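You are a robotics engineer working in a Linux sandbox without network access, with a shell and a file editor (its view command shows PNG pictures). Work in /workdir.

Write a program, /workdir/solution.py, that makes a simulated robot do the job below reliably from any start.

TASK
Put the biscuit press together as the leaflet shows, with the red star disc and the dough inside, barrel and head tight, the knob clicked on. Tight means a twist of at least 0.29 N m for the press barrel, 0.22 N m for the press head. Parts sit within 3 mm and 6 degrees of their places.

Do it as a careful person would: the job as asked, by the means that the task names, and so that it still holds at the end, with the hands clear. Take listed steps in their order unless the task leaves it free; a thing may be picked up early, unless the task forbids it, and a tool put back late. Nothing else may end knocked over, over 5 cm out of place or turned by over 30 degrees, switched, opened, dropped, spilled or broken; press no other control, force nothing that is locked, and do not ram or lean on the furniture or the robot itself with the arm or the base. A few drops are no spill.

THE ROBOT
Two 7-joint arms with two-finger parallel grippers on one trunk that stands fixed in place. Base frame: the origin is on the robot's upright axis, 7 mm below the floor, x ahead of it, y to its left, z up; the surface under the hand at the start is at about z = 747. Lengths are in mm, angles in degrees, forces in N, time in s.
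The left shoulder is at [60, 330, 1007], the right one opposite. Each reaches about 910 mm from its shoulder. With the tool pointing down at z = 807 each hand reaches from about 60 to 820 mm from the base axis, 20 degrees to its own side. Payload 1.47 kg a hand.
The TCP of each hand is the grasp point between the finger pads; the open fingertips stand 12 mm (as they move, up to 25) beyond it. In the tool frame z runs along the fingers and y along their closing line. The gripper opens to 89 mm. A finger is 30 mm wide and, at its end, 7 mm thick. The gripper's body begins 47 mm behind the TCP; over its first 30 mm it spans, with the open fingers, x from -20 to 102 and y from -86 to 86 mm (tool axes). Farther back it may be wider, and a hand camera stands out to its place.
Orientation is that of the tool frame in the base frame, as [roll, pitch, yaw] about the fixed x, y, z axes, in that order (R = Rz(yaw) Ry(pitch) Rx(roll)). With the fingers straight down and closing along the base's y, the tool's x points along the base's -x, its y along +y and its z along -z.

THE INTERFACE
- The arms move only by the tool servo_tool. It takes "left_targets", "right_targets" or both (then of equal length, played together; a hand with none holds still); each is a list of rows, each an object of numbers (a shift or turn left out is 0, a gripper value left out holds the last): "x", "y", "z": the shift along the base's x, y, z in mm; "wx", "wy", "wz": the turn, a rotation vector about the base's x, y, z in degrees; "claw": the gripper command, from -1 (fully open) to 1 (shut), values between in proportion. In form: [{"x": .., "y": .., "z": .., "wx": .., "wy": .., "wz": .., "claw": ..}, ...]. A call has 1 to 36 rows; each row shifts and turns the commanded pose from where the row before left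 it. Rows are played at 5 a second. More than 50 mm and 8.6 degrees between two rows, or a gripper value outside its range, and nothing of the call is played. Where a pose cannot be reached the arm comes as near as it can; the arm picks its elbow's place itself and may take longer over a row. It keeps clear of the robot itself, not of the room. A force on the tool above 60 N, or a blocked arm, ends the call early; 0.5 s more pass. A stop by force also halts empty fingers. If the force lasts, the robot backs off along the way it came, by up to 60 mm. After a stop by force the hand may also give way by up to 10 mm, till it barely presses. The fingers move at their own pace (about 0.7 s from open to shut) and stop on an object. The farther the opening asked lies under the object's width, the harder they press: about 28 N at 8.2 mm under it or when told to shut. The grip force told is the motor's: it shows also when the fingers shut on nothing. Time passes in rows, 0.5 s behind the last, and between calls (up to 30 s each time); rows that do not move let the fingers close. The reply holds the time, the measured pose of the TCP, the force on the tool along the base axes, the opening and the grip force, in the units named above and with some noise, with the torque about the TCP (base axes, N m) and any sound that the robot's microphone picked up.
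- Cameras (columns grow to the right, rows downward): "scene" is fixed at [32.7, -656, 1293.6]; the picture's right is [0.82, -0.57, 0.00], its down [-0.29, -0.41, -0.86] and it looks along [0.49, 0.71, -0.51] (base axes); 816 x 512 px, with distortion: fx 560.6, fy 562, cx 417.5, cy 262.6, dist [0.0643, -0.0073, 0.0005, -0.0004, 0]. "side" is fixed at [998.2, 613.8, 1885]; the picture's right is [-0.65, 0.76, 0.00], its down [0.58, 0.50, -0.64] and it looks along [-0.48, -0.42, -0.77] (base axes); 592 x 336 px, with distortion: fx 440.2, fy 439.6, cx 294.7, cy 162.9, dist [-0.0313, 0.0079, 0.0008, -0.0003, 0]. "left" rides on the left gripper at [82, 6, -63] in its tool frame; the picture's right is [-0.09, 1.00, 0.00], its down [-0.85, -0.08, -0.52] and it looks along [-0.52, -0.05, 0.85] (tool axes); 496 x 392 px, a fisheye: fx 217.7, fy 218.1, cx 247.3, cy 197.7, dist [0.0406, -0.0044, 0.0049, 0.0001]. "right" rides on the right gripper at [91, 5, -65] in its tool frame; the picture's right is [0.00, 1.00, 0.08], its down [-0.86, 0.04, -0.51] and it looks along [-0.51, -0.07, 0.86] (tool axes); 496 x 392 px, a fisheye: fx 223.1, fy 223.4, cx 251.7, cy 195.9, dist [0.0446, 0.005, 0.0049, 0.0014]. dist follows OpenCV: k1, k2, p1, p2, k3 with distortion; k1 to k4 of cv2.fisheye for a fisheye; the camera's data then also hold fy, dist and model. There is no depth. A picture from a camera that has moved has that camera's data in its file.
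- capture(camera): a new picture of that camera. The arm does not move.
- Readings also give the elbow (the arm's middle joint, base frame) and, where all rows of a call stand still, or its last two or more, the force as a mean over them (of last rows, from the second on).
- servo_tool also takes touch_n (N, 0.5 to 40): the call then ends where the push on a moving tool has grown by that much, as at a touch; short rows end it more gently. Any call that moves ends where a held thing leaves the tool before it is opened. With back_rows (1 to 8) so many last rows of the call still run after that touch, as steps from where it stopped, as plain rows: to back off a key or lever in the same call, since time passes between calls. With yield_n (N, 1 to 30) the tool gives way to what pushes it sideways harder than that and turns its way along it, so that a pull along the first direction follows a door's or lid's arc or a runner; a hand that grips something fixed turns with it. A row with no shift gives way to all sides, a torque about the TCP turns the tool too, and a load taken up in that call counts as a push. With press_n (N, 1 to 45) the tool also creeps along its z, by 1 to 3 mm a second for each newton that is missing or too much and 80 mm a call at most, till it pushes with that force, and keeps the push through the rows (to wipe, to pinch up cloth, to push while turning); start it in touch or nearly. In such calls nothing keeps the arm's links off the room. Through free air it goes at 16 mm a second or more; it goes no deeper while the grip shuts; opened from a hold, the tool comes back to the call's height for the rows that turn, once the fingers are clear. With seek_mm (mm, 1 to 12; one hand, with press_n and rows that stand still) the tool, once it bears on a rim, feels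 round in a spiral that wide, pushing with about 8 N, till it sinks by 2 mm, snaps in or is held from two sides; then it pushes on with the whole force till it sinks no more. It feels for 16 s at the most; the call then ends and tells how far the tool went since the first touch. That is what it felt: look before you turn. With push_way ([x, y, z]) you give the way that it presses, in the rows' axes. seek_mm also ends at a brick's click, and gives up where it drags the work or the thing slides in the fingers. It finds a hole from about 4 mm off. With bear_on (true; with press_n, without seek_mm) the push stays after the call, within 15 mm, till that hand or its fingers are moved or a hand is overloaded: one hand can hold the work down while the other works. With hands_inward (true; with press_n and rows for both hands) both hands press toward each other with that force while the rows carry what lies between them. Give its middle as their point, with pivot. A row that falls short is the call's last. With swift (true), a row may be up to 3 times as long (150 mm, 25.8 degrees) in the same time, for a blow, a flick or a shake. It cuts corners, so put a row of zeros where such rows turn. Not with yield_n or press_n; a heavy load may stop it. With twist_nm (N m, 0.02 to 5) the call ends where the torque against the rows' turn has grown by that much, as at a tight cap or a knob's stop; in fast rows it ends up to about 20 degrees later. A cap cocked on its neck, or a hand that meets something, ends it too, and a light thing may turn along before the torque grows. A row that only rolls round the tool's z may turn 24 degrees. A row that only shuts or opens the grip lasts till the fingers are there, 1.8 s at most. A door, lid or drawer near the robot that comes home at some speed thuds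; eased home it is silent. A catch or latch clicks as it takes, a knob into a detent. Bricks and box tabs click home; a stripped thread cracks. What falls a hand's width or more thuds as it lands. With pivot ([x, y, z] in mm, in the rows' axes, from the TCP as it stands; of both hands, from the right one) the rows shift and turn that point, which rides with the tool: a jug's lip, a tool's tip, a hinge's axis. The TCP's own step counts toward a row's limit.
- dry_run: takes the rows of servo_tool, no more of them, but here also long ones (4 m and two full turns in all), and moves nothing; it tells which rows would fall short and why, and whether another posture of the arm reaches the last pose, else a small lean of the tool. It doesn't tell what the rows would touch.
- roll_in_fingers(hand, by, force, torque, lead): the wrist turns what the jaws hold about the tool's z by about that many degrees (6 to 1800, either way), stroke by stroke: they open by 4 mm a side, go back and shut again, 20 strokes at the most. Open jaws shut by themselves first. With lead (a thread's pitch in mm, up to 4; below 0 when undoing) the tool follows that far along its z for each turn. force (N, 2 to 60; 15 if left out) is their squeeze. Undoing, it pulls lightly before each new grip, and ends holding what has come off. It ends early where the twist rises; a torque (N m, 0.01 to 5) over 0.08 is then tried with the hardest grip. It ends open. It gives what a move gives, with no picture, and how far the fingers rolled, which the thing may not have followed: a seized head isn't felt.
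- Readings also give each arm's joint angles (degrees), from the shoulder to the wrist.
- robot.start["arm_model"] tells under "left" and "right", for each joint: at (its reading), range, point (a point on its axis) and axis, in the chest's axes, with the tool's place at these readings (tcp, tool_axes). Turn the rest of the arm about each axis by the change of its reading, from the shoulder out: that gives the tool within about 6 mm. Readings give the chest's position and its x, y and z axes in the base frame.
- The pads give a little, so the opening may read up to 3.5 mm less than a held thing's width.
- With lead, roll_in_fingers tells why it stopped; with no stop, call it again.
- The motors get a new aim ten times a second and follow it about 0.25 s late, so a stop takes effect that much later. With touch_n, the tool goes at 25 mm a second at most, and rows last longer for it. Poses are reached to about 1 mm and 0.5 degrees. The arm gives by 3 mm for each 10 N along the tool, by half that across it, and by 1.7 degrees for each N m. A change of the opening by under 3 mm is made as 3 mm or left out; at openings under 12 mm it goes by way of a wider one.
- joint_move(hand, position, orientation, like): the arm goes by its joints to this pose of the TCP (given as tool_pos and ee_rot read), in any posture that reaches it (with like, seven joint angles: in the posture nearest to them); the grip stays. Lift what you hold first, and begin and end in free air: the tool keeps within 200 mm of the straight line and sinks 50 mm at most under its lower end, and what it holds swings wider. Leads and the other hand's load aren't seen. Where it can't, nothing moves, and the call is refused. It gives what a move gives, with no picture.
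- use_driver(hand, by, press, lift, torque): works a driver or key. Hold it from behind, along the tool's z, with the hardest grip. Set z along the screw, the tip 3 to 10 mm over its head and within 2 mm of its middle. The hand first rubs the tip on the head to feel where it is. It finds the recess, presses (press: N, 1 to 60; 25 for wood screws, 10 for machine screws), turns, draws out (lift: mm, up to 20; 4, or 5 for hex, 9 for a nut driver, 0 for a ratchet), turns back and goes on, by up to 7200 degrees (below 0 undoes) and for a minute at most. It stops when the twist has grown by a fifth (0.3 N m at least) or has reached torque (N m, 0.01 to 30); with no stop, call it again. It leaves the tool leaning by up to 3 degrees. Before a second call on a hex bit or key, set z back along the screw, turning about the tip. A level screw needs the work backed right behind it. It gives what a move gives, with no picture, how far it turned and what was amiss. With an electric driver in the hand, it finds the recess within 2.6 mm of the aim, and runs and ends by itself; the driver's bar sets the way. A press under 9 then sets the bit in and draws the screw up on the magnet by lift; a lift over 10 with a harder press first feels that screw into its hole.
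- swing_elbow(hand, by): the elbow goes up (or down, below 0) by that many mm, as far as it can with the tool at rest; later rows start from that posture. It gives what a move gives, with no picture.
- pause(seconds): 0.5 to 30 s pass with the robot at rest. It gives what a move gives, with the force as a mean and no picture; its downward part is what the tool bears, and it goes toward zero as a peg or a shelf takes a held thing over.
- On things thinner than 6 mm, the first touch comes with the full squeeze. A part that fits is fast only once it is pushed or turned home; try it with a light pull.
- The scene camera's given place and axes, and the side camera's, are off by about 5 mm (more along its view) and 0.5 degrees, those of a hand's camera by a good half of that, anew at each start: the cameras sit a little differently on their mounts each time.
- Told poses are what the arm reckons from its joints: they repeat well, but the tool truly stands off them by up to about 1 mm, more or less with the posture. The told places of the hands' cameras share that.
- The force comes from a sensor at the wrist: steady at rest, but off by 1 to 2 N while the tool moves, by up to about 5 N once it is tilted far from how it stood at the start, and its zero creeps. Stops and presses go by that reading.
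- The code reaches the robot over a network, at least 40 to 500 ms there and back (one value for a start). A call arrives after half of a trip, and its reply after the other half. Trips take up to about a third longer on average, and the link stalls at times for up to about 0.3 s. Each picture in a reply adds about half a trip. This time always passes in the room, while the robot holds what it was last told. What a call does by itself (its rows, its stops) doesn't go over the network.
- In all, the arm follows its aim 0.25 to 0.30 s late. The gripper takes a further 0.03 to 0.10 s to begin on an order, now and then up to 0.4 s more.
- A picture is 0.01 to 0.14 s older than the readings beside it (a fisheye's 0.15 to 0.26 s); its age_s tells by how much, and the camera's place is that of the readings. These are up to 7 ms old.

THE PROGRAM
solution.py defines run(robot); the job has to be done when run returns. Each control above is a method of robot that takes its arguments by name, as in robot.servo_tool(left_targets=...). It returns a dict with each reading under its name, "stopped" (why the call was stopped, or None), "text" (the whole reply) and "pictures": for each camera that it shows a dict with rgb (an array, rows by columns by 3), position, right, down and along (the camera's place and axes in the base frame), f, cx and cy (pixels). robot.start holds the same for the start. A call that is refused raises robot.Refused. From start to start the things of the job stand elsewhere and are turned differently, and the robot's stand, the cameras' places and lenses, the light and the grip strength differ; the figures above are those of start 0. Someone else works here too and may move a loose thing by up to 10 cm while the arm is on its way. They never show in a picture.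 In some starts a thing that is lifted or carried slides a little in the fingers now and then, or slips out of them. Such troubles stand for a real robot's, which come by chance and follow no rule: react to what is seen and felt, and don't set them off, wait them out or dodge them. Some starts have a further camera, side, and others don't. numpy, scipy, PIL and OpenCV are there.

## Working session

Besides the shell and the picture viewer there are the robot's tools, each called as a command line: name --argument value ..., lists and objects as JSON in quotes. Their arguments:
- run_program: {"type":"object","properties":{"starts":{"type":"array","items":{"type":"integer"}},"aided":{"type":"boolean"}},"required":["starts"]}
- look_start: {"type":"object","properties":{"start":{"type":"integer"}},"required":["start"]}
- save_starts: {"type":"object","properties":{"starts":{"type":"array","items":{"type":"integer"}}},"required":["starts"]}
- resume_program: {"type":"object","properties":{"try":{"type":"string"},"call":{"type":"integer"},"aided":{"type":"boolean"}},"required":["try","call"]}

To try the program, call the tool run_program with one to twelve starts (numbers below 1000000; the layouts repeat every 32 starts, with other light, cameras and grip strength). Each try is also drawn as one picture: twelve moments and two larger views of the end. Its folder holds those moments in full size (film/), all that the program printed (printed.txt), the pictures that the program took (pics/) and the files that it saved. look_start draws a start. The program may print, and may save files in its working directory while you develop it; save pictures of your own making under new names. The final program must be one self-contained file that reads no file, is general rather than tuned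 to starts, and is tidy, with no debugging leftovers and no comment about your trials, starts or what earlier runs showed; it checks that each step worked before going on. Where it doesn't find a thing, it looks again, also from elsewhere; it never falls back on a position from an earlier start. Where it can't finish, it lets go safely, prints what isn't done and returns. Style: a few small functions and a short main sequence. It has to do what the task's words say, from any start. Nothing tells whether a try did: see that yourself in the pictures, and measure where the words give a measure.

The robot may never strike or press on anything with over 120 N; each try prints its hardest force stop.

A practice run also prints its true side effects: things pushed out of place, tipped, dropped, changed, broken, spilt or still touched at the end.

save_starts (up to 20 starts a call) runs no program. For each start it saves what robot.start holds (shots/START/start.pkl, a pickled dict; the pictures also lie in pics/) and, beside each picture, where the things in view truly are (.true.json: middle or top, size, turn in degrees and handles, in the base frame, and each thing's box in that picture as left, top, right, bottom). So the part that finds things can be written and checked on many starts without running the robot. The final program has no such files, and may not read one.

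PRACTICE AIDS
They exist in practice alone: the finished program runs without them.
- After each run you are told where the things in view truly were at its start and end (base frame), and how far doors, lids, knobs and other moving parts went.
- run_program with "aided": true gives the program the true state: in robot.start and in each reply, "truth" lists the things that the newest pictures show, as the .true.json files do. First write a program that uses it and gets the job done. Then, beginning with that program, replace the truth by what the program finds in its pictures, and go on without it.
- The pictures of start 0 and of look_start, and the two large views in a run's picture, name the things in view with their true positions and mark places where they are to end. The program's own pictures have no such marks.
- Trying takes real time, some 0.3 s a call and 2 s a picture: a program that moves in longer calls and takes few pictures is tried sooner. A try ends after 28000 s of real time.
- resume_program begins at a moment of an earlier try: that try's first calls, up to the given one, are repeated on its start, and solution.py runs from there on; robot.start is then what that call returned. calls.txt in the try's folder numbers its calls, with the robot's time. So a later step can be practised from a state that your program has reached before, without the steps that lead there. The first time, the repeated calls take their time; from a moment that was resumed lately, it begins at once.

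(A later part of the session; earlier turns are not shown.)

```bash
cd /workdir && cat src/e_steps.py
```

```text
# ----------------------------------------------------------------- looking

def go(scene, arm, goal):
    """Takes a hand to a pose; a load is carried no higher over things than it must be."""
    if arm.part:
        way = arm.way_to(goal)
        arm.follow(*map(arm.raised, way, maximum_filter1d(scene.rises(arm, way), 3)), goal)
    arm.travel(goal)


def look(scene, arm):
    return scene.adjust([arm.look()])[0]


def look_around(scene, arm, tool):
    """Two pictures from either side of a pose, each from as low as the room allows."""
    goals, views = sorted((shifted(tool, y=y) for y in (-55, 55)), key=lambda goal: length(goal.at - arm.tool.at)), []
    for goal, rise in zip(goals, scene.rises(arm, goals)):
        go(scene, arm, arm.raised(goal, rise))
        views.append(look(scene, arm))
        arm.hide_load(views[-1])
    return views


def look_down(scene, arm, point, azimuth, height=110, back=30):
    """Two pictures of a point from above; back draws the camera over it."""
    arm.jaws(89)
    return look_around(scene, arm, shifted(Tool(point + UP * height, hand_axes(azimuth)), x=-back))


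def find_again(scene, arm, part, place):
    """Searches for a part round the place where it was last, then all over the table."""
    near = np.r_[arm.overhead(Tool(place, hand_axes(0))).at[:2], scene.table]
    views = [view for azimuth in (75, -15) for view in look_down(scene, arm, near, arm.side * azimuth, 170)]
    if scene.search(part, views) < SEEN + 0.15 or length(scene.loose[part].at - place) > 250:
        arm.park()
        for each in (arm,) if arm.other.busy else (arm, arm.other):
            views += scene.adjust(each.survey(lowest=320 * (BARREL in scene.built)))
        scene.search(part, views)


def find_press(scene, arm, views):
    """Notes where the press stands; if it seems to have been moved, it is looked at once more."""
    score, place = scene.locate(views, 0.05)
    if score < 0.15 or length(place - scene.press) > 15:
        score, place = scene.locate(views + look_around(scene, arm, arm.raised(arm.tool, 70)), 0.12)
    if score < 0.15:
        raise Setback("the press was not to be seen")
    scene.press = place


def check_press(scene, view):
    if length(scene.locate([view], 0.2)[1] - scene.press) > 15:
        raise Setback("the press was not where it had been")


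def prod(arm, point, force):
    """Presses lightly toward a point with shut fingers, and tells how far over it they stopped."""
    level = point + UP * fingertip(0)
    arm.travel(Tool(level + UP * 70, arm.tool.axes))
    arm.jaws(0)
    arm.feel(level - UP * 4, force)
    reached = arm.tool.at[2] - level[2]
    arm.move(level + UP * 70)
    return reached


def settle(scene, arm, part):
    """Feels that a part does not hang in the mouth of the press; if it is wedged there, its edge is prodded."""
    if part is DOUGH and prod(arm, scene.top(BARREL) - UP * 12, 2.5) > 4:
        raise Setback("it hung in the barrel's mouth")
    if part is not DOUGH and prod(arm, scene.top(DISC), 4) > 4:
        for way in heading(np.arange(0, 360, 60) + RANDOM.uniform(0, 60)):
            prod(arm, scene.top(DISC) + way * 21, 6)
        raise Setback("it lay askew")


def is_seated(scene, arm, part):
    """Checks that a part sits in its place: by its outline or, if it lies inside, by its colour."""
    top = max(map(scene.top, scene.built), key=lambda point: point[2])
    views = look_down(scene, arm, top, arm.side * 75, *((110, 90) if part in INNER else (70, 0)))
    find_press(scene, arm, views)
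    shown = {PLUNGER: ROD, BARREL: TUBE}.get(part, part)
    seat = scene.seat(shown)
    if part in INNER:
        settle(scene, arm, part)
        return off_colour(part, every_pose([seat.at], [UP]), views)[0] < 0.1
    pose = confirm(shown, seat, views, 1.5, 0.15 if part is PLUNGER else 0.27)
    return bool(pose) and length(pose.at - seat.at) < 6 and angle(pose.axis, UP) < 15


# ------------------------------------------------------------ moving parts

def grasps(part, pose, ends, width, grips):
    for axis, (rank, (lean, under, beyond)), side, roll, room in product(
            (pose.axis, -pose.axis)[:ends], enumerate(grips), (1, -1), range(0, 360, 15), (16, 7)):
        axes = part.shape.frames(axis, UP + [1e-3, 0, 0]).T @ hand_axes(roll, side * lean)
        tool = shifted(Tool(pose.at + axis * (part.shape.height / 2 - under), axes), z=beyond - fingertip(width))
        cost = 2 * rank + 4 * (side < 0) + (room < 10) + 20 * abs(axes[2, 1])
        if axes[2, 2] < -0.55 and (lean or side > 0):
            yield Option(cost, tool, (width + room, width))


def plan_grasp(scene, arm, part):
    """A grasp with which the part can be stood upright or, failing that, one across its thick end."""
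    pose, (radius, bottom, top) = scene.loose[part], part.shape.drums[0]
    across = [(lean, (part.shape.height - bottom - top) / 2, 4) for lean in (105, 90, 120, 135, 75)] + [(135, 22, 14)]
    for width, grips in (part.width * scene.scale, part.grips), (2 * radius, across):
        grasp = scene.choose(arm, grasps(part, pose, scene.ends[part], width, grips), part, margin=-2)
        if grasp:
            return grasp
    find_again(scene, arm, part, pose.at)
    raise Setback("there was no room to take it")


def pick(scene, arm, part):
    """Finds a part's exact pose, makes sure from close by that it is still there, and lifts it."""
    arm.jaws(89)
    views = look_around(scene, arm, shifted(plan_grasp(scene, arm, part).tool, x=-30, z=-100))
    pose = confirm(part, scene.loose[part], views)
    if pose:
        scene.loose[part] = pose
        _, tool, (opening, width) = plan_grasp(scene, arm, part)
        arm.travel(arm.raised(shifted(tool, z=-100), 0))
        arm.jaws(opening)
        arm.move(shifted(tool, z=-45).at)
        pose = confirm(part, pose, [look(scene, arm)], 1)
    if pose is None or length(pose.at - scene.loose[part].at) > 5:
        arm.move(arm.tool.at + UP * 60)
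        find_again(scene, arm, part, scene.loose[part].at)
        raise Setback("it was not where it had been")
    blocked = arm.feel(tool.at, 4) and length(arm.tool.at - tool.at) > 4
    arm.held, arm.taken_at = in_hand(arm.tool, scene.loose[part], scene.ends[part]), arm.tool
    if blocked or not arm.grip(width, soft=part in (DOUGH, SEAL)):
        arm.jaws(opening)
        arm.move(shifted(tool, z=-60).at)
        scene.fixtures.append(np.array([shifted(tool, 0, y * opening, fingertip(width) - 1).at for y in (-0.5, 0.5)]))
        raise Setback("the fingers did not get round it")
    arm.part = part
    del scene.loose[part]
    arm.move(shifted(tool, z=-10).at + UP * 35, step=10)


def put_down(scene, arm, tool):
    go(scene, arm, Tool(tool.at + UP * 25, tool.axes))
    arm.feel(tool.at - UP * 8)
    scene.loose[arm.part] = in_room(arm.tool, arm.held)
    arm.release()


def lay_down(scene, arm):
    """Puts the held part down in a free place where it can be taken afresh by its top."""
    part = arm.part
    tilt, middle = (0, part.shape.height / 2) if can_stand(arm.held) and part is not BARREL else part.rests[-1]
    middle = max(middle, fingertip(arm.width) - arm.held.at[2]) if tilt == 0 else middle

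    def options(site):
        for tool in (holding(arm.held, site, azimuth, tilt) for azimuth in range(0, 360, 30)):
            again = scene.choose(arm, grasps(part, in_room(tool, arm.held), 1, part.width, part.grips))
            if again:
                yield Option(again.cost, tool, [arm.read("opening") + 13])

    sites = scene.area(300, 720, scene.boards[1].at[1] - 200, scene.boards[0].at[1] + 100, middle, 20)
    for site in sorted(sites, key=lambda site: length(site[:2] - [540, arm.side * 240])):
        option = scene.is_free(site, part.shape.height / 2 + 25) and scene.choose(arm, options(site))
        if option:
            return put_down(scene, arm, option.tool)
    raise Unfinished(f"there is no free place for the {part.name}")


def check_hold(arm, view):
    """Notes if the held part has slid between the pads."""
    expected, seen = in_room(arm.tool, arm.held), arm.part._replace(shape=copy(arm.part.shape))
    if arm.part is DOUGH:
        seen.shape.squash = min(arm.read("opening") / (2 * DOUGH.shape.radius), 1)
    closing = arm.tool.axes[:, 1]
    pose = confirm(seen, expected, [view], 2.5 * np.eye(3) - 2 * np.outer(closing, closing))
    if pose is None:
        arm.check_load()
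    elif length(pose.at - expected.at) > 4 or angle(pose.axis, expected.axis) > 4:
        arm.held = in_hand(arm.tool, pose)
    arm.hide_load(view)


def hover(scene, arm, target):
    """Brings the held part upright over a part of the press, and tells the hand's azimuth."""
    def over(height, azimuth):
        return holding(arm.held, scene.top(target) + UP * (arm.part.shape.height / 2 + height), azimuth)

    options = (Option(0, over(0, azimuth), [arm.read("opening") + 13]) for azimuth in range(0, 360, 15))
    option = scene.choose(arm, options, *scene.built)
    if option is None:
        raise Unfinished("there is no room for the hand over the press")
    azimuth = hand_azimuth(option.tool.axes)
    at, axes = over(30, azimuth)
    aside = heading(azimuth) * 100 * max(arm.held.axis[0], 0)  # lets a camera over the load see past it
    find_press(scene, arm, look_around(scene, arm, Tool(at - aside, axes)))
    go(scene, arm, over(25, azimuth))
    view = look(scene, arm)
    check_hold(arm, view)
    check_press(scene, view)
    return azimuth


def sink(arm, level, offset, depth):
    """Lowers the hand at an offset from a pose till its load bears, and tells how far under the pose it is."""
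    over = np.clip(arm.tool.at[2] - level.at[2] + 6, 6, 25)
    arm.travel(Tool(level.at + offset + UP * over, level.axes))
    arm.feel(level.at + offset - UP * depth)
    return level.at[2] - arm.tool.at[2]


def hook_in(arm, level, out):
    """Dips the tilted barrel's edge into the foot ring, centres the ring by drawing it along,
    rights the barrel, and tells how deep it then sinks."""
    hinge = np.cross(UP, out)
    rim = level.at - UP * sink(arm, level, hinge * 6, 12)
    if length(rim - level.at) > 10:
        return 0
    edge = level.axes @ arm.held.at + out * BARREL.shape.radius - UP * (BARREL.shape.height / 2 - 5)
    pivot = turn(hinge, 20) @ edge
    dipped = rim + edge - pivot - out * 6 - UP * 5
    arm.move(arm.tool.at + UP * 12)
    arm.follow(Tool(dipped + UP * 10, turn(hinge, 20) @ level.axes))
    if arm.feel(dipped):
        return 0
    arm.play(rows_for(out * 10, 0 * hinge, 1.5) + rows_for(out * 1.5 + UP * 3, -20 * hinge, 0.3), pivot=pivot.tolist())
    arm.feel(arm.tool.at - UP * 7)
    return rim[2] - arm.tool.at[2]


def insert(scene, arm, target):
    """Lowers the held part into or over a part of the press, feeling round where it catches."""
    part, azimuth = arm.part, hover(scene, arm, target)
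    meeting = scene.top(target) + UP * part.shape.height / 2
    level, depth = holding(arm.held, meeting, azimuth), meeting[2] - scene.seat(part).at[2] + 5
    for offset in PROBES[:2] if part in INNER + (BARREL,) else PROBES:
        sunk = hook_in(arm, level, -heading(azimuth)) if part is BARREL else sink(arm, level, offset, depth)
        if sunk > part.entry:
            break
    # The barrel's ends look alike, but only one of them meets the foot ring's thread.
    upside_down = part is BARREL and sunk > 5.5
    if upside_down:
        arm.held, scene.ends[part] = Pose(arm.held.at, -arm.held.axis), 1
    if upside_down or sunk <= part.entry:
        arm.move(arm.tool.at + UP * (sunk + 30), step=8)
        lay_down(scene, arm)
        raise Setback("its other end has to go down" if upside_down else "it did not go in")
    arm.release()


def fetcher(scene, arms, part):
    """The arm that is to bring a part; the other one makes room."""
    arm = next((arm for arm in arms.values() if arm.part), None)
    if arm is None:
        leaning = scene.loose[part].at[1] + 170 * SIDES.get(part.hand, 0)
        arm = arms["left" if leaning > 0 and not arms["left"].busy else "right"]
    if not arm.other.busy:
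        arm.other.park()
    return arm


def fit(scene, arms, part, target):
    """Fetches a part and puts it in its place."""
    arm = fetcher(scene, arms, part)
    try:
        if not arm.part:
            pick(scene, arm, part)
        if not can_stand(arm.held):
            lay_down(scene, arm)
            raise Setback("it was laid down to be taken by its top")
        insert(scene, arm, target)
    except Slipped as slip:
        print(f"the {part.name}: {slip}")
    place = arm.tool.at
    scene.built.append(part)
    if persist(f"look at the {part.name}", lambda: [is_seated(scene, arm, part)])[0]:
        return True
    scene.loose[part] = scene.seat(scene.built.pop())
    find_again(scene, arm, part, place)
    raise Setback("it was not in its place")


def persist(name, attempt, tries=8):
    """Repeats an attempt till it succeeds."""
    for _ in range(tries):
        try:
            return attempt()
        except Setback as setback:
            print(f"{name}: {setback}")
    raise Unfinished(f"{tries} attempts failed")


# ---------------------------------------------------------------- screwing

def holds(arm, site):
    """Ways for the left hand to steady the foot ring, with its camera just over the table."""
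    for rank, azimuth in enumerate((110, 120, 100, 170, 185)):
        axes = hand_axes(azimuth, 45)
        height = max(35.5, 17 - axes[2] @ arm.lens)
        yield Option(rank / 2, Tool(site + heading(azimuth) * (50 - height) + UP * height, axes), [72])


def choose_site(scene, arms):
    """Where both hands can work on the press: under the foot ring if that will do."""
    foot, middle = scene.loose[FOOT], (scene.boards[0].at + scene.boards[1].at) / 2

    def stretch(site):
        return max(length((site - arm.shoulder)[:2]) for arm in arms.values())

    def is_workable(site):
        return scene.is_free(site, 62, FOOT) and scene.choose(arms["left"], holds(arms["left"], site), FOOT, BARREL, margin=5)

    here = np.r_[foot.at[:2], scene.table]
    sites = scene.area(middle[0] - 60, middle[0] + 120, middle[1] - 160, middle[1] + 160, step=20)
    sites = [here] * bool(stretch(here) < 590) + sorted(sites[sites[:, 0] > 420], key=stretch)
    site = next(filter(is_workable, sites), None)
    if site is None:
        raise Unfinished("there is no free place to build the press")
    return site


def stand_foot(scene, arms):
    arm = fetcher(scene, arms, FOOT)
    try:
        if not arm.part:
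            scene.press = choose_site(scene, arms)
            if length(scene.loose[FOOT].at - scene.seat(FOOT).at) > 6:
                pick(scene, arm, FOOT)
        if arm.part:
            put_down(scene, arm, holding(arm.held, scene.seat(FOOT).at, arm.side * 75))
    except Slipped:
        scene.loose[FOOT] = Pose(arm.tool.at, UP)
    pose = confirm(FOOT, scene.seat(FOOT), look_down(scene, arm, scene.top(FOOT), arm.side * 75))
    if pose is None or length(pose.at - scene.seat(FOOT).at) > 8 or angle(pose.axis, UP) > 8:
        find_again(scene, arm, FOOT, scene.loose[FOOT].at)
        raise Setback("it was not in its place")
    del scene.loose[FOOT]
    scene.press[:2], scene.built = pose.at[:2], [FOOT]


def steady(scene, arm):
    """Takes hold of the foot ring from the side."""
    hold = scene.choose(arm, holds(arm, scene.press), *scene.built)
    if hold is None:
        raise Unfinished("there is no room to steady the foot ring")
    arm.jaws(72)
    offset = hold.tool.at - scene.press
    find_press(scene, arm, look_around(scene, arm, shifted(hold.tool, x=-30, z=-130)))
    tool = Tool(scene.press + offset, hold.tool.axes)
    if length(tool.at - hold.tool.at) > 15:
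        raise Setback("the press was not where it had been")
    arm.move(shifted(tool, z=-130).at, shifted(tool, z=-50).at)
    check_press(scene, look(scene, arm))
    arm.take(tool, FOOT.width * scene.scale)


def take_top(scene, arm, part, azimuth):
    """Grips the top of a part of the press from above."""
    find_press(scene, arm, look_down(scene, arm, scene.top(part), azimuth, 70, 0))
    width = part.width * scene.scale
    grip = Tool(scene.top(part) + UP * (fingertip(width) - 12), hand_axes(azimuth))
    arm.travel(shifted(grip, z=-25))
    check_press(scene, look(scene, arm))
    arm.jaws(width + 12)
    arm.take(grip, width)


def run_down(arm, width):
    """Turns a part till the twist rises, in strokes short enough to miss the other hand."""
    for _ in range(32):
        snug = arm.play([{"wz": -9, "z": -0.075}] * 6, twist_nm=0.14)
        arm.play([claw(width + 11)] + [{"wz": 18}] * 3 * (not snug))
        if snug:
            return
        if not arm.grip(width):
            break
    raise Setback("the thread did not take")


def tighten(arm, width, torque):
    """Turns a snug part on in small steps, and tells the twist that it took."""
    arm.play([STILL] * 3)
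    zero, twist = arm.read("moment")[2], 0
    arm.grip(width)
    for _ in range(54):
        arm.play([{"wz": -1}, STILL, STILL])
        twist = arm.read("moment")[2] - zero
        if twist > torque:
            break
    return twist


def screw(scene, arms, part, torque):
    """Screws a part tight with the right hand while the left one steadies the press."""
    left, right, width = arms["left"], arms["right"], part.width * scene.scale
    right.park()
    try:
        steady(scene, left)
        azimuth = hand_azimuth(left.tool.axes) % 360 - 180 + 27
        take_top(scene, right, part, azimuth)
        run_down(right, width)
        scene.lift[part.name] = 0
        right.follow(Tool(right.tool.at, hand_axes(azimuth)))
        twist = tighten(right, width, 1.5 * torque)
    finally:
        right.release()
        right.park()
        left.release(130)
        left.park()
    if twist < 1.15 * torque or not is_seated(scene, right, part):
        raise Setback(f"it was not home and tight at a twist of {twist:.2f} N m")
    print(f"The {part.name} took a twist of {twist:.2f} N m.")


# ---------------------------------------------------------------- the knob

def hold_rod(scene, arms):
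    """Lifts the plunger off the dough and hands its rod to the left hand, which will back it."""
    left, right = arms["left"], arms["right"]
    take_top(scene, right, ROD, 0)
    options = (Option(rank, Tool(scene.seat(ROD).at + UP * 4 + heading(azimuth) * 10, hand_axes(azimuth, 80)), [30])
               for rank, azimuth in enumerate((100, 115, 85, 170)))
    hold = scene.choose(left, options, *scene.built)
    if hold is None:
        raise Unfinished("there is no room to hold the rod")
    left.travel(shifted(hold.tool, z=-110))
    left.jaws(30)
    try:
        right.move(right.tool.at + UP * 38, step=10)
        left.move(shifted(hold.tool, z=-35).at)
        left.take(hold.tool, ROD.width * scene.scale)
    except Setback:
        left.release(110)
        right.feel(right.tool.at - UP * 38)
        raise
    finally:
        right.release()
    scene.lift[PLUNGER.name] = scene.lift[KNOB.name] = 38


def click(scene, arm):
    """Pushes on the knob in short, ever firmer strokes till it is heard to snap on."""
    top = scene.top(KNOB) + UP * fingertip(0)
    arm.travel(Tool(top + UP * 10, arm.tool.axes))
    arm.jaws(0)
    arm.feel(top - UP * 30)
    for depth in (10, 12, 15, 18, 24, 30, 34, 38):
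        stroke = rows_for(-UP * (10 + depth), 0 * UP, 30)
        arm.play([{"z": 10}, STILL, STILL, *stroke, STILL, STILL, {"z": depth + 4}, STILL])
        snapped = "snap" in str(arm.readings.get("heard"))
        arm.feel(top - UP * 30)
        if snapped:
            break
    scene.lift[PLUNGER.name] = scene.lift[KNOB.name] = scene.lift[KNOB.name] + arm.tool.at[2] - top[2]
    arm.move(top + UP * 10)


def fasten_knob(scene, arms):
    """Clicks the knob on, tries it with a light pull, and lets the plunger down on the dough by it."""
    left, right = arms["left"], arms["right"]
    click(scene, right)
    take_top(scene, right, KNOB, 0)
    start = right.tool.at
    if not right.feel(start + UP * 8, 3):
        right.feel(start)
        right.release()
        raise Setback("it came off at a light pull")
    left.release(110)
    right.feel(start - UP * (scene.lift[KNOB.name] + 10), 2)
    right.release()
    left.park()
    scene.lift.clear()


def inspect(scene, arms):
    if not is_seated(scene, arms["right"], KNOB):
        raise Setback("the knob was not seen in its place")


# ----------------------------------------------------------------- the job

STEPS = (("stand the foot ring up", stand_foot),
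         ("put the star disc in", fit, DISC, FOOT),
         ("put the sealing ring in", fit, SEAL, FOOT),
         ("set the barrel on", fit, BARREL, FOOT),
         ("screw the barrel tight", screw, BARREL, 0.29),
         ("put the dough in", fit, DOUGH, BARREL),
         ("put the plunger in", fit, PLUNGER, BARREL),
         ("set the head on", fit, HEAD, ROD),
         ("screw the head tight", screw, HEAD, 0.22),
         ("put the collar on", fit, COLLAR, ROD),
         ("hold the rod", hold_rod),
         ("set the knob on", fit, KNOB, ROD),
         ("click the knob on", fasten_knob),
         ("check the press", inspect))


def withdraw(scene, arm):
    """Puts back what the hand carries, lets go and gets clear."""
    try:
        if arm.part:
            put_down(scene, arm, arm.taken_at)
        elif arm.busy:
            arm.release(100)
        arm.park()
    except Setback as setback:
        print(f"The {arm.hand} hand did not get clear: {setback}.")


def run(robot):
    readings = dict(robot.start)
    arms = {hand: Arm(robot, hand, readings) for hand in SIDES}
    left, right = arms.values()
    left.other, right.other = right, left
    scene, to_do = None, list(STEPS)
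    try:
        right.park()
        scene = Scene(left.survey() + right.survey())
        while to_do:
            name, step, *arguments = to_do[0]
            persist(name, lambda: step(scene, arms, *arguments))
            del to_do[0]
        print("The press is put together.")
    except (Setback, Unfinished) as failure:
        print(f"Stopped, as {failure}. Not done: {', '.join(name for name, *_ in to_do)}.")
    withdraw(scene, right)
    withdraw(scene, left)
```

```bash
cd /workdir && cat dev/t5.py && cat dev/mk.sh && cat dev/wrap.py && cat dev/t9.py && cat dev/lib.py && cat dev/ed.py
```

```text
from lib import *
exec(open('/workdir/src/c_scene.py').read())
for f in sorted(glob.glob('../data/*.pkl'))[int(sys.argv[1])::2]:
    d=pickle.load(open(f,'rb')); tr=d['truth']; t=time.time()
    for p in PARTS: p.shape.resize(1)
    V=[View(c,c['hand'],Tool(c['p'],c['R']),c['o']) for c in d['views']]
    S=Scene(V); line='%-4s sc %.2f %.3f'%(f[8:-4],S.scale,(tr['press barrel']['size'][2]+tr['plunger']['size'][2]+tr['press foot ring']['size'][0]+tr['press head']['size'][0])/(101.5+102.5+56+55.2))
    for b,n in zip(S.boards,('disc stand','plunger stand')): line+=' b%.0f/%.0f'%(length((b.at-tr[n]['centre'])[:2]),min(angle(b.axis,heading(tr[n]['yaw'])),angle(-b.axis,heading(tr[n]['yaw']))))
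    for part in PARTS:
        T=tr[TN.get(part.name,part.name)]; p=S.loose[part]; e=p.at-T['centre']; dt=abs(angle(p.axis,UP)-T['tilt'])
        if part.ends==2: dt=min(dt,abs(180-angle(p.axis,UP)-T['tilt']))
        line+='|%s %3.0f %.1f %+.1f %2.0f'%(part.name[:2],100*support(part.shape,Pose(p.at[None],p.axis[None]),V,2)[0],length(e[:2]),e[2],dt)
    print(line,round(time.time()-t),flush=True)
cd /workdir; cat src/*.py dev/wrap.py > solution.py; python3 -m pyflakes solution.py 2>/dev/null | head; python3 -c "import solution"; wc -l src/*.py | tail -1

# ---- dev wrapper
import builtins,pickle,traceback,time,sys
np.set_printoptions(precision=1,suppress=True,linewidth=250)
class D: t=0; truth={}; n=0; rec=[]; scene=None; last={}; scores=[]
def log(*a):
    with open('log.txt','a') as f: builtins.print('%4d %3.0f'%(D.n,D.t),*a,file=f)
def print(*a):
    log('PRINT',*a); builtins.print(*a)
TN={'foot ring':'press foot ring','barrel':'press barrel','dough':'dough log','head':'press head','collar':'stop collar','knob':'plunger knob','rod':'plunger'}
def true(part):
    t=D.truth.get(TN.get(part.name,part.name))
    if t: return np.array(t['centre'])+UP*(D.scene.scale if D.scene else 1)*(39.2*(part is ROD)+15.75*(part is TUBE)),t['tilt']
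    return np.full(3,np.nan),-1
class Spy:
    def __init__(s,r): s._r=r; s.start=r.start; s.Refused=r.Refused
    def __getattr__(s,k):
        def f(**a):
            try: r=getattr(s._r,k)(**a)
            except s.Refused as e: D.n+=1; log('REFUSED',k,str(e)[:200],a if k=='joint_move' else ''); raise
            D.n+=1; D.t=r.get('time_s',D.t); D.truth.update({t['name']:t for t in r.get('truth') or []})
            if k!='capture':
                D.last=r
                ex={k:v for k,v in r.items() if not k.startswith(('left_','right_','chest','stop')) and k not in('text','truth','pictures','time_s') and 'joints allow' not in k}
                h=a.get('hand') or ('left' if 'left_targets' in a else 'right')
                st=(r['stopped'] or '').replace('the force on the tool changed by as much as was asked','TOUCH').split('; the commanded')[0].replace('stopped in ','')
                D.st=st.split('TOUCH')[-1]
                if ex or (st and 'TOUCH' not in st): log('    ',k[:5],h,r[h+'_tool_pos'],'F',r[h+'_ft_force'],st[:160],str(ex or '')[:200])
            return r
        return f
def spy(name,after,owner=None):
    orig=getattr(owner,name) if owner else globals()[name]
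    def f(*a,**k):
        r=orig(*a,**k); after(r,*a,**k); return r
    setattr(owner,name,f) if owner else globals().__setitem__(name,f)
def pack(v): return dict(picture={k:(np.asarray(x,np.uint8) if k=='rgb' else x) for k,x in v.picture.items()},hand=v.hand,tool=tuple(v.tool),eye=v.eye,axes=v.axes,white=v.white,free=np.packbits(v.free>0))
def _confirm(r,part,guess,views,*a,**k):
    T,tilt=true(part); who=sys._getframe(2).f_code.co_name
    p=r or guess; P=Pose(p.at[None],p.axis[None])
    log('  see' if r else '  UNSEEN',who,part.name,'s %.2f'%support(part.shape,P,views,2)[0],'oc %.2f'%off_colour(part,P,views)[0],'d',p.at-guess.at,'err',p.at-T,'tilt %.0f/%d'%(angle(p.axis,UP),tilt))
    D.rec.append(dict(n=D.n,who=who,part=part.name,guess=tuple(guess),views=[pack(v) for v in views],true=T,tilt=tilt,scale=D.scene.scale,table=D.scene.table,result=r and tuple(r)))
spy('confirm',_confirm)
def _oc(r,part,poses,views):
    if sys._getframe(2).f_code.co_name=='is_seated':
        log('  colour',part.name,'oc %.2f'%r[0],(tints(part,poses,views)[0]*100).round(),'err',poses.at[0]-true(part)[0],true(part)[1])
        D.rec.append(dict(n=D.n,who='colour',part=part.name,guess=(poses.at[0],UP),views=[pack(v) for v in views],true=true(part)[0],tilt=true(part)[1],scale=D.scene.scale,table=D.scene.table,result=None))
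        if LENIENT: r[0]=0
LENIENT=False
spy('off_colour',_oc)
def _scene(r,s,views):
    D.scene=s; log('scene table %.1f scale %.2f'%(s.table,s.scale),s.errors,'true table',(D.truth.get('disc stand') or {}).get('foot_top_z'))
    D.rec.append(dict(who='survey',views=[pack(v) for v in views],truth=dict(D.truth)))
    for p,q in s.loose.items(): log('   ',p.name,q.at,q.at-true(p)[0],'tilt %.0f/%d'%(angle(q.axis,UP),true(p)[1]))
spy('__init__',_scene,Scene)
def _search(r,s,part,views):
    if D.scene:
        log('  SEARCH',part.name,len(views),'%.2f'%r,s.loose[part].at,s.loose[part].at-true(part)[0],'tilt %.0f/%d'%(angle(s.loose[part].axis,UP),true(part)[1]))
        D.rec.append(dict(n=D.n,who='search',part=part.name,views=[pack(v) for v in views],true=true(part)[0],tilt=true(part)[1],scale=s.scale,table=s.table))
spy('search',_search,Scene)
def _locate(r,s,views,trust):
    who=sys._getframe(3).f_code.co_name; T=true(FOOT)[0]
    log('  press',who,len(views),'%.2f'%r[0],'d',(r[1]-s.press)[:2],'err',(r[1]-T)[:2],*(('rod',(true(ROD)[0]-T)[:2],true(ROD)[1]) if PLUNGER in s.built else ()))
    D.rec.append(dict(n=D.n,who='press',by=who,built=[p.name for p in s.built],lift=dict(s.lift),press=s.press.copy(),views=[pack(v) for v in views],true=T,scale=s.scale,table=s.table,found=r[1]))
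spy('locate',_locate,Scene)
def _choose(r,s,arm,options,*ig,**k):
    if r and sys._getframe(2).f_code.co_name!='options': log('  choose',sys._getframe(2).f_code.co_name,'cost %.1f'%r.cost,r.tool.at,'x',r.tool.axes[:,0],'z',r.tool.axes[:,2],np.array(r.openings),'gaps',np.sort(s.gaps(r.tool,np.concatenate(list(map(hand_boxes,r.openings))),s.obstacles(*ig)))[:3])
spy('choose',_choose,Scene)
spy('grip',lambda r,s,w,**k:(r and sys._getframe(2).f_code.co_name=='run_down') or log('  grip',r,'%.1f'%w,s.read('opening'),s.read('gripper_force')),Arm)
def _feel(r,s,at,*a,**k):
    log('  feel',r,D.st,'short',s.tool.at-at,*(('held err',in_room(s.tool,s.held).at-true(s.part)[0],true(s.part)[1]) if s.part else ()))
spy('feel',_feel,Arm)
spy('is_folded_back',lambda r,s,g:r and log('  FOLDED',s.read('joint angles')),Arm)
spy('hook_in',lambda r,*a:log('  hook depth %.1f'%r))
def _play(r,s,rows,**k):
    who=sys._getframe(2).f_code.co_name
    y=lambda n:(D.truth.get(n) or {}).get('yaw',0)
    if who=='tighten' or (who=='run_down' and r): log('  turn',who,'M',(s.read('moment')*100),'F',s.read('ft_force'),'z %.1f'%s.tool.at[2],'yaws',y('press foot ring'),(y('press barrel')-y('press foot ring'))%360,(y('press head')-y('press barrel'))%360)
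    if who=='click': log('  tap',rows[-2],true(KNOB)[0]-true(ROD)[0],true(ROD),D.last['left_tool_pos'],s.read('ft_force'))
spy('play',_play,Arm)
_run=run
def run(robot):
    t=time.time()
    try: _run(Spy(robot))
    except Exception: log(' | '.join(l.strip() for l in traceback.format_exc().splitlines() if 'File' in l or not l.startswith(' '))[-400:]); builtins.print('CRASH',traceback.format_exc().splitlines()[-1])
    log('END real %.0f'%(time.time()-t)); pickle.dump(D.rec,open('rec.pkl','wb'))
from lib import *
# searches again: recorded find_again searches (4 views) + survey for foot/head/knob; prints best upright / upside-down scores
k=0
for r in recs('05[012]_start*',['search','survey']):
    if r['who']=='search' and (r['run'] in('050_start65','052_start93') and r['n']>200 or len(r['V'])>4 and r['n']!=555): continue
    k+=1
    if k%2!=int(sys.argv[1]): continue
    if r['who']=='survey':
        if k%6>1: continue
        tr=r['truth']; tz=tr['disc stand']['foot_top_z'][0]; sc=tr['press barrel']['size'][2]/101.5
        jobs=[(p,np.array(tr[TN[p.name]]['centre']),tr[TN[p.name]]['tilt'],[v for v in r['V'] if p.hand in(None,v.hand)]) for p in(FOOT,HEAD,KNOB)]; R=30
        for p in PARTS: p.shape.resize(sc)
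    else: tz=r['table']; jobs=[(BY[r['part']],r['true'],r['tilt'],r['V'])]; R=240
    line='%s %s'%(r['run'][-2:],r.get('n','sv'))
    for p,T,tilt,V in jobs:
        P=grid(np.arange(max(T[0]-R,230),T[0]+R,6)+2,np.arange(T[1]-R,T[1]+R,6)+3,[tz,tz+15])
        s,q=search(p,P,V); line+=' | %s %.2f e%.0f t%.0f/%d l%.2f'%(p.name[:4],s,length(q.at-T),angle(q.axis,UP),tilt,on_a_line(p.shape,Pose(q.at[None],q.axis[None]),V)[0])
        if p in(FOOT,HEAD,KNOB) and abs(q.axis[2])>.9:
            s2,q2=best_fit(p.shape,Pose(q.at,-q.axis),V,3,4); line+=' flip %.2f'%(s2-off_balance(p,Pose(q2.at[None],q2.axis[None]),tz)[0])
    print(line,flush=True)
import pickle,glob,time,sys,warnings,os
exec(open('/workdir/src/a_geometry.py').read()+open('/workdir/src/b_vision.py').read())
np.set_printoptions(precision=1,suppress=True,linewidth=200)
TN={'foot ring':'press foot ring','barrel':'press barrel','dough':'dough log','head':'press head','collar':'stop collar','knob':'plunger knob'}
def loadv(f):
    d=pickle.load(open(f,'rb')); tr=d['truth']
    V=[View(c,c['hand'],Tool(c['p'],c['R']),c['o']) for c in d['views']]
    if 'cal' not in d:
        d['cal']=calibrate(V,740); pickle.dump(d,open(f,'wb'))
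    tz,err=d['cal']
    top=grid(np.arange(420,800,10),np.arange(-500,500,10),[tz])[None]
    white={h:np.ma.median(np.ma.concatenate([(lambda c:c-c[:,1:2])(v.colours(top)[0]) for v in V if v.hand==h]),0).data for h in err}
    for v in V: v.correct(err[v.hand],white[v.hand])
    return V,tz,tr
from mont import mont
BY={p.name:p for p in PARTS+(ROD,)}
def unpack(d):
    v=View.__new__(View); v.picture=d['picture']; v.hand=d['hand']; v.tool=Tool(*d['tool']); v.eye=d['eye']; v.axes=d['axes']; v.white=d['white']; v.rgb=v.picture['rgb'].astype(np.float32)
    v.free=np.unpackbits(d['free'])[:v.rgb.shape[0]*v.rgb.shape[1]].reshape(v.rgb.shape[:2]).astype(np.float32); v.fields={}
    return v
def recs(pattern,who=None,part=None):
    for f in sorted(glob.glob('/workdir/runs/%s/rec.pkl'%pattern)):
        for r in pickle.load(open(f,'rb')):
            if (who is None or r['who'] in who) and (part is None or r.get('part') in part):
                r['run']=f.split('/')[-2]; r['V']=[unpack(v) for v in r['views']]
                for p in BY.values(): p.shape.resize(r.get('scale',1))
                yield r
def zoom(v,o,size,n=300,shape=None,pose=None):
    d=unit(np.array(o)-v.eye); ex=unit(np.cross(v.axes[1],d)); ey=np.cross(d,ex)
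    a,b=np.meshgrid(*[(np.arange(n)-n/2+.5)*size/n]*2)
    im=cv2.remap(v.rgb,*v.pixels(o+a[...,None]*ex+b[...,None]*ey),cv2.INTER_CUBIC)
    im=np.clip(255*(np.clip(im,0,255)/255)**.75,0,255).astype(np.uint8)[:,:,::-1].copy()
    if shape:
        F=shape.frames(pose.axis,v.eye-pose.at); eye=F@(v.eye-pose.at); E=shape.edges(3,length(eye[:2])+1)
        at,al,f,s=E.transpose(1,0,2); seen=((eye-at)*f).sum(1)>=0; seen|=((eye-at)*s).sum(1)>=0
        P=pose.at+at[seen]@F-v.eye; P=P/(P@d)[:,None]*length(o-v.eye)
        for x,y in zip(P@ex,P@ey): cv2.circle(im,(int((x/size+.5)*n),int((y/size+.5)*n)),1,(0,255,0),-1)
    return im
def offline(run,k=None):
    """Scene + fake arms from a run's survey"""
    g=globals(); exec(''.join(open('/workdir/src/%s.py'%n).read() for n in('c_scene','d_arm','e_steps')),g)
    r=next(recs(run,['survey']))
    V=[View(v.picture,v.hand,v.tool,89) for v in r['V']]
    S=Scene(V)
    class R: start=pickle.load(open('/workdir/shots/%d/start.pkl'%(k or 0),'rb'))
    rd=dict(R.start); A={h:Arm(R,h,rd) for h in SIDES}
    return S,A,r['truth'],V
import glob
def rep(a,b,files=None):
    hits=[f for f in (files or sorted(glob.glob('/workdir/src/*.py'))) if a in open(f).read()]
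    assert len(hits)==1 and open(hits[0]).read().count(a)==1,(hits,a)
    s=open(hits[0]).read(); open(hits[0],'w').write(s.replace(a,b))
def redef(name,new):
    import re
    for f in sorted(glob.glob('/workdir/src/*.py')):
        s=open(f).read(); ind=len(new)-len(new.lstrip(' ')) if new else None
        m=re.search(r'^( %s)def %s\(.*\n(?:(?:\1 +.*)?\n)*'%('{%d}'%ind if new else '*',name),s,re.M)
        if m:
            old=m.group(0); tail=old[len(old.rstrip('\n')):]
            open(f,'w').write(s[:m.start()]+(new.rstrip('\n')+tail if new else '')+s[m.end():]); return
    assert 0,name
```

```bash
cd /workdir/dev && (time python t5.py 0 > /tmp/t5_0.txt 2>&1 &  python t5.py 1 > /tmp/t5_1.txt 2>&1; wait); cat /tmp/t5_0.txt /tmp/t5_1.txt
```

```text
108  sc 0.98 0.984 b2/0 b3/1|st 103 0.4 +0.7  5|kn  79 0.7 -0.6  9|se  98 0.5 +1.5  3|do  83 1.0 +2.2  1|fo  76 1.5 -0.5  1|he  77 1.8 -1.6  8|co  61 0.9 -0.9  1|pl  88 1.5 +0.2  1|ba  73 0.8 -0.5  1 53
35   sc 0.96 0.958 b3/0 b2/0|st 107 0.3 +0.7  6|kn  87 1.4 +0.5  9|se  95 0.6 -0.7  9|do  95 0.3 +0.1  1|fo  76 0.5 -1.5  2|he  80 1.5 -1.9  5|co  86 0.8 +0.5  6|pl  55 3.5 +0.2  2|ba  55 2.5 +0.2  0 56
39   sc 0.97 0.964 b6/0 b1/0|st 102 0.3 -0.2  8|kn  76 1.2 -0.2 10|se 103 1.0 -0.4  4|do  97 0.6 +1.2  1|fo  67 0.2 -1.2  2|he  81 1.0 -0.7  8|co  89 0.9 -0.1  1|pl  83 0.3 +3.2  1|ba  97 0.3 -0.2  1 56
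51   sc 0.97 0.964 b5/0 b1/0|st 110 0.4 -0.9 12|kn  92 0.2 -1.4  4|se  97 0.6 +1.6  6|do  92 0.3 +0.3  1|fo  86 0.2 -1.2  1|he  96 0.6 -1.8  4|co 102 0.3 -0.0  2|pl 107 0.0 +2.1  0|ba  57 2.2 -1.6  3 64
55   sc 1.03 1.034 b5/1 b1/0|st 110 0.5 +0.1  0|kn  88 0.8 +0.6  3|se 100 1.2 +1.2  3|do  74 0.8 +1.7  2|fo  83 0.8 -0.6  2|he  88 0.6 -0.5  1|co  93 0.4 -0.8  1|pl 105 0.6 -0.2  0|ba  82 1.1 +1.8  1 61
62   sc 0.99 0.996 b1/0 b1/1|st 102 0.8 -1.8  6|kn  85 0.3 +1.5  9|se  95 0.8 -0.2  4|do  77 1.1 +1.1  1|fo  78 0.3 -0.6  1|he  94 0.5 +0.5  1|co 105 0.7 +0.4  1|pl 113 0.8 +1.5  0|ba  84 1.4 -0.9  0 63
32   sc 0.99 0.996 b4/0 b3/0|st 104 0.9 +1.1  3|kn  89 0.6 -0.9  1|se 104 0.9 +0.9  1|do  78 1.9 +0.8  0|fo  77 0.8 -0.3  1|he 118 1.3 +1.0  1|co  89 1.8 +0.1  2|pl 105 1.4 +1.0  0|ba  78 1.1 -1.3  0 56
36   sc 1.00 1.003 b1/0 b1/0|st 105 0.3 -0.1  2|kn  84 0.4 -1.2  7|se 111 0.1 +1.4  2|do 107 0.4 +0.0  0|fo  92 0.9 -0.7  1|he  91 0.6 +0.2  0|co 104 0.8 -1.5  1|pl 112 0.5 -0.3  0|ba  74 0.3 +0.4  1 57
48   sc 1.00 1.003 b2/0 b1/0|st 110 0.3 -0.4  3|kn  82 1.9 +0.3  5|se 109 0.6 +0.5  1|do  82 0.8 +0.5  1|fo  73 0.2 -1.8  1|he  87 1.2 -1.1  1|co  87 1.1 -0.9  2|pl 100 1.4 +0.2  1|ba  90 0.9 -0.7  1 58
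52   sc 0.99 0.984 b2/1 b2/0|st 114 0.5 -1.1  3|kn  77 0.9 -0.5  4|se 103 0.7 -0.1  1|do  89 0.6 -0.1  1|fo  76 0.7 -3.0  1|he 106 0.3 -0.8  1|co  89 0.9 -1.7  1|pl 108 1.4 -0.0  0|ba  82 0.7 -1.4  0 56
58   sc 0.99 0.996 b1/0 b2/1|st 107 0.8 +0.3  3|kn  85 0.5 -0.6  3|se 102 0.7 -0.4  4|do  69 0.8 +0.2  0|fo  73 0.7 -1.4  0|he  95 1.6 -0.8  1|co  93 1.4 -0.8  2|pl 105 1.0 +0.8  0|ba  64 0.8 -0.5  1 64
63   sc 0.98 0.984 b4/0 b2/0|st  86 0.8 -0.2  4|kn  77 1.0 +0.4  3|se  97 1.0 +1.2  1|do  80 1.1 -0.9  0|fo  97 0.9 -1.2  1|he 124 0.5 -0.6  1|co  83 0.5 -1.3  3|pl 109 0.3 +0.0  1|ba  79 1.7 -1.6  0 65
real	5m53.452s
user	5m49.247s
sys	0m1.045s
```

```bash
cd /workdir && sh dev/mk.sh && cp -r src dev/src_053 && ls runs | tail -12 && df -h . | tail -1
```

```text
 1414 total
051_start88
052_start66
052_start67
052_start79
052_start80
052_start87
052_start90
052_start91
052_start93
052_start94
052_start95
053_start93
/dev/vda        252G  7.7G   74G  10% /
```

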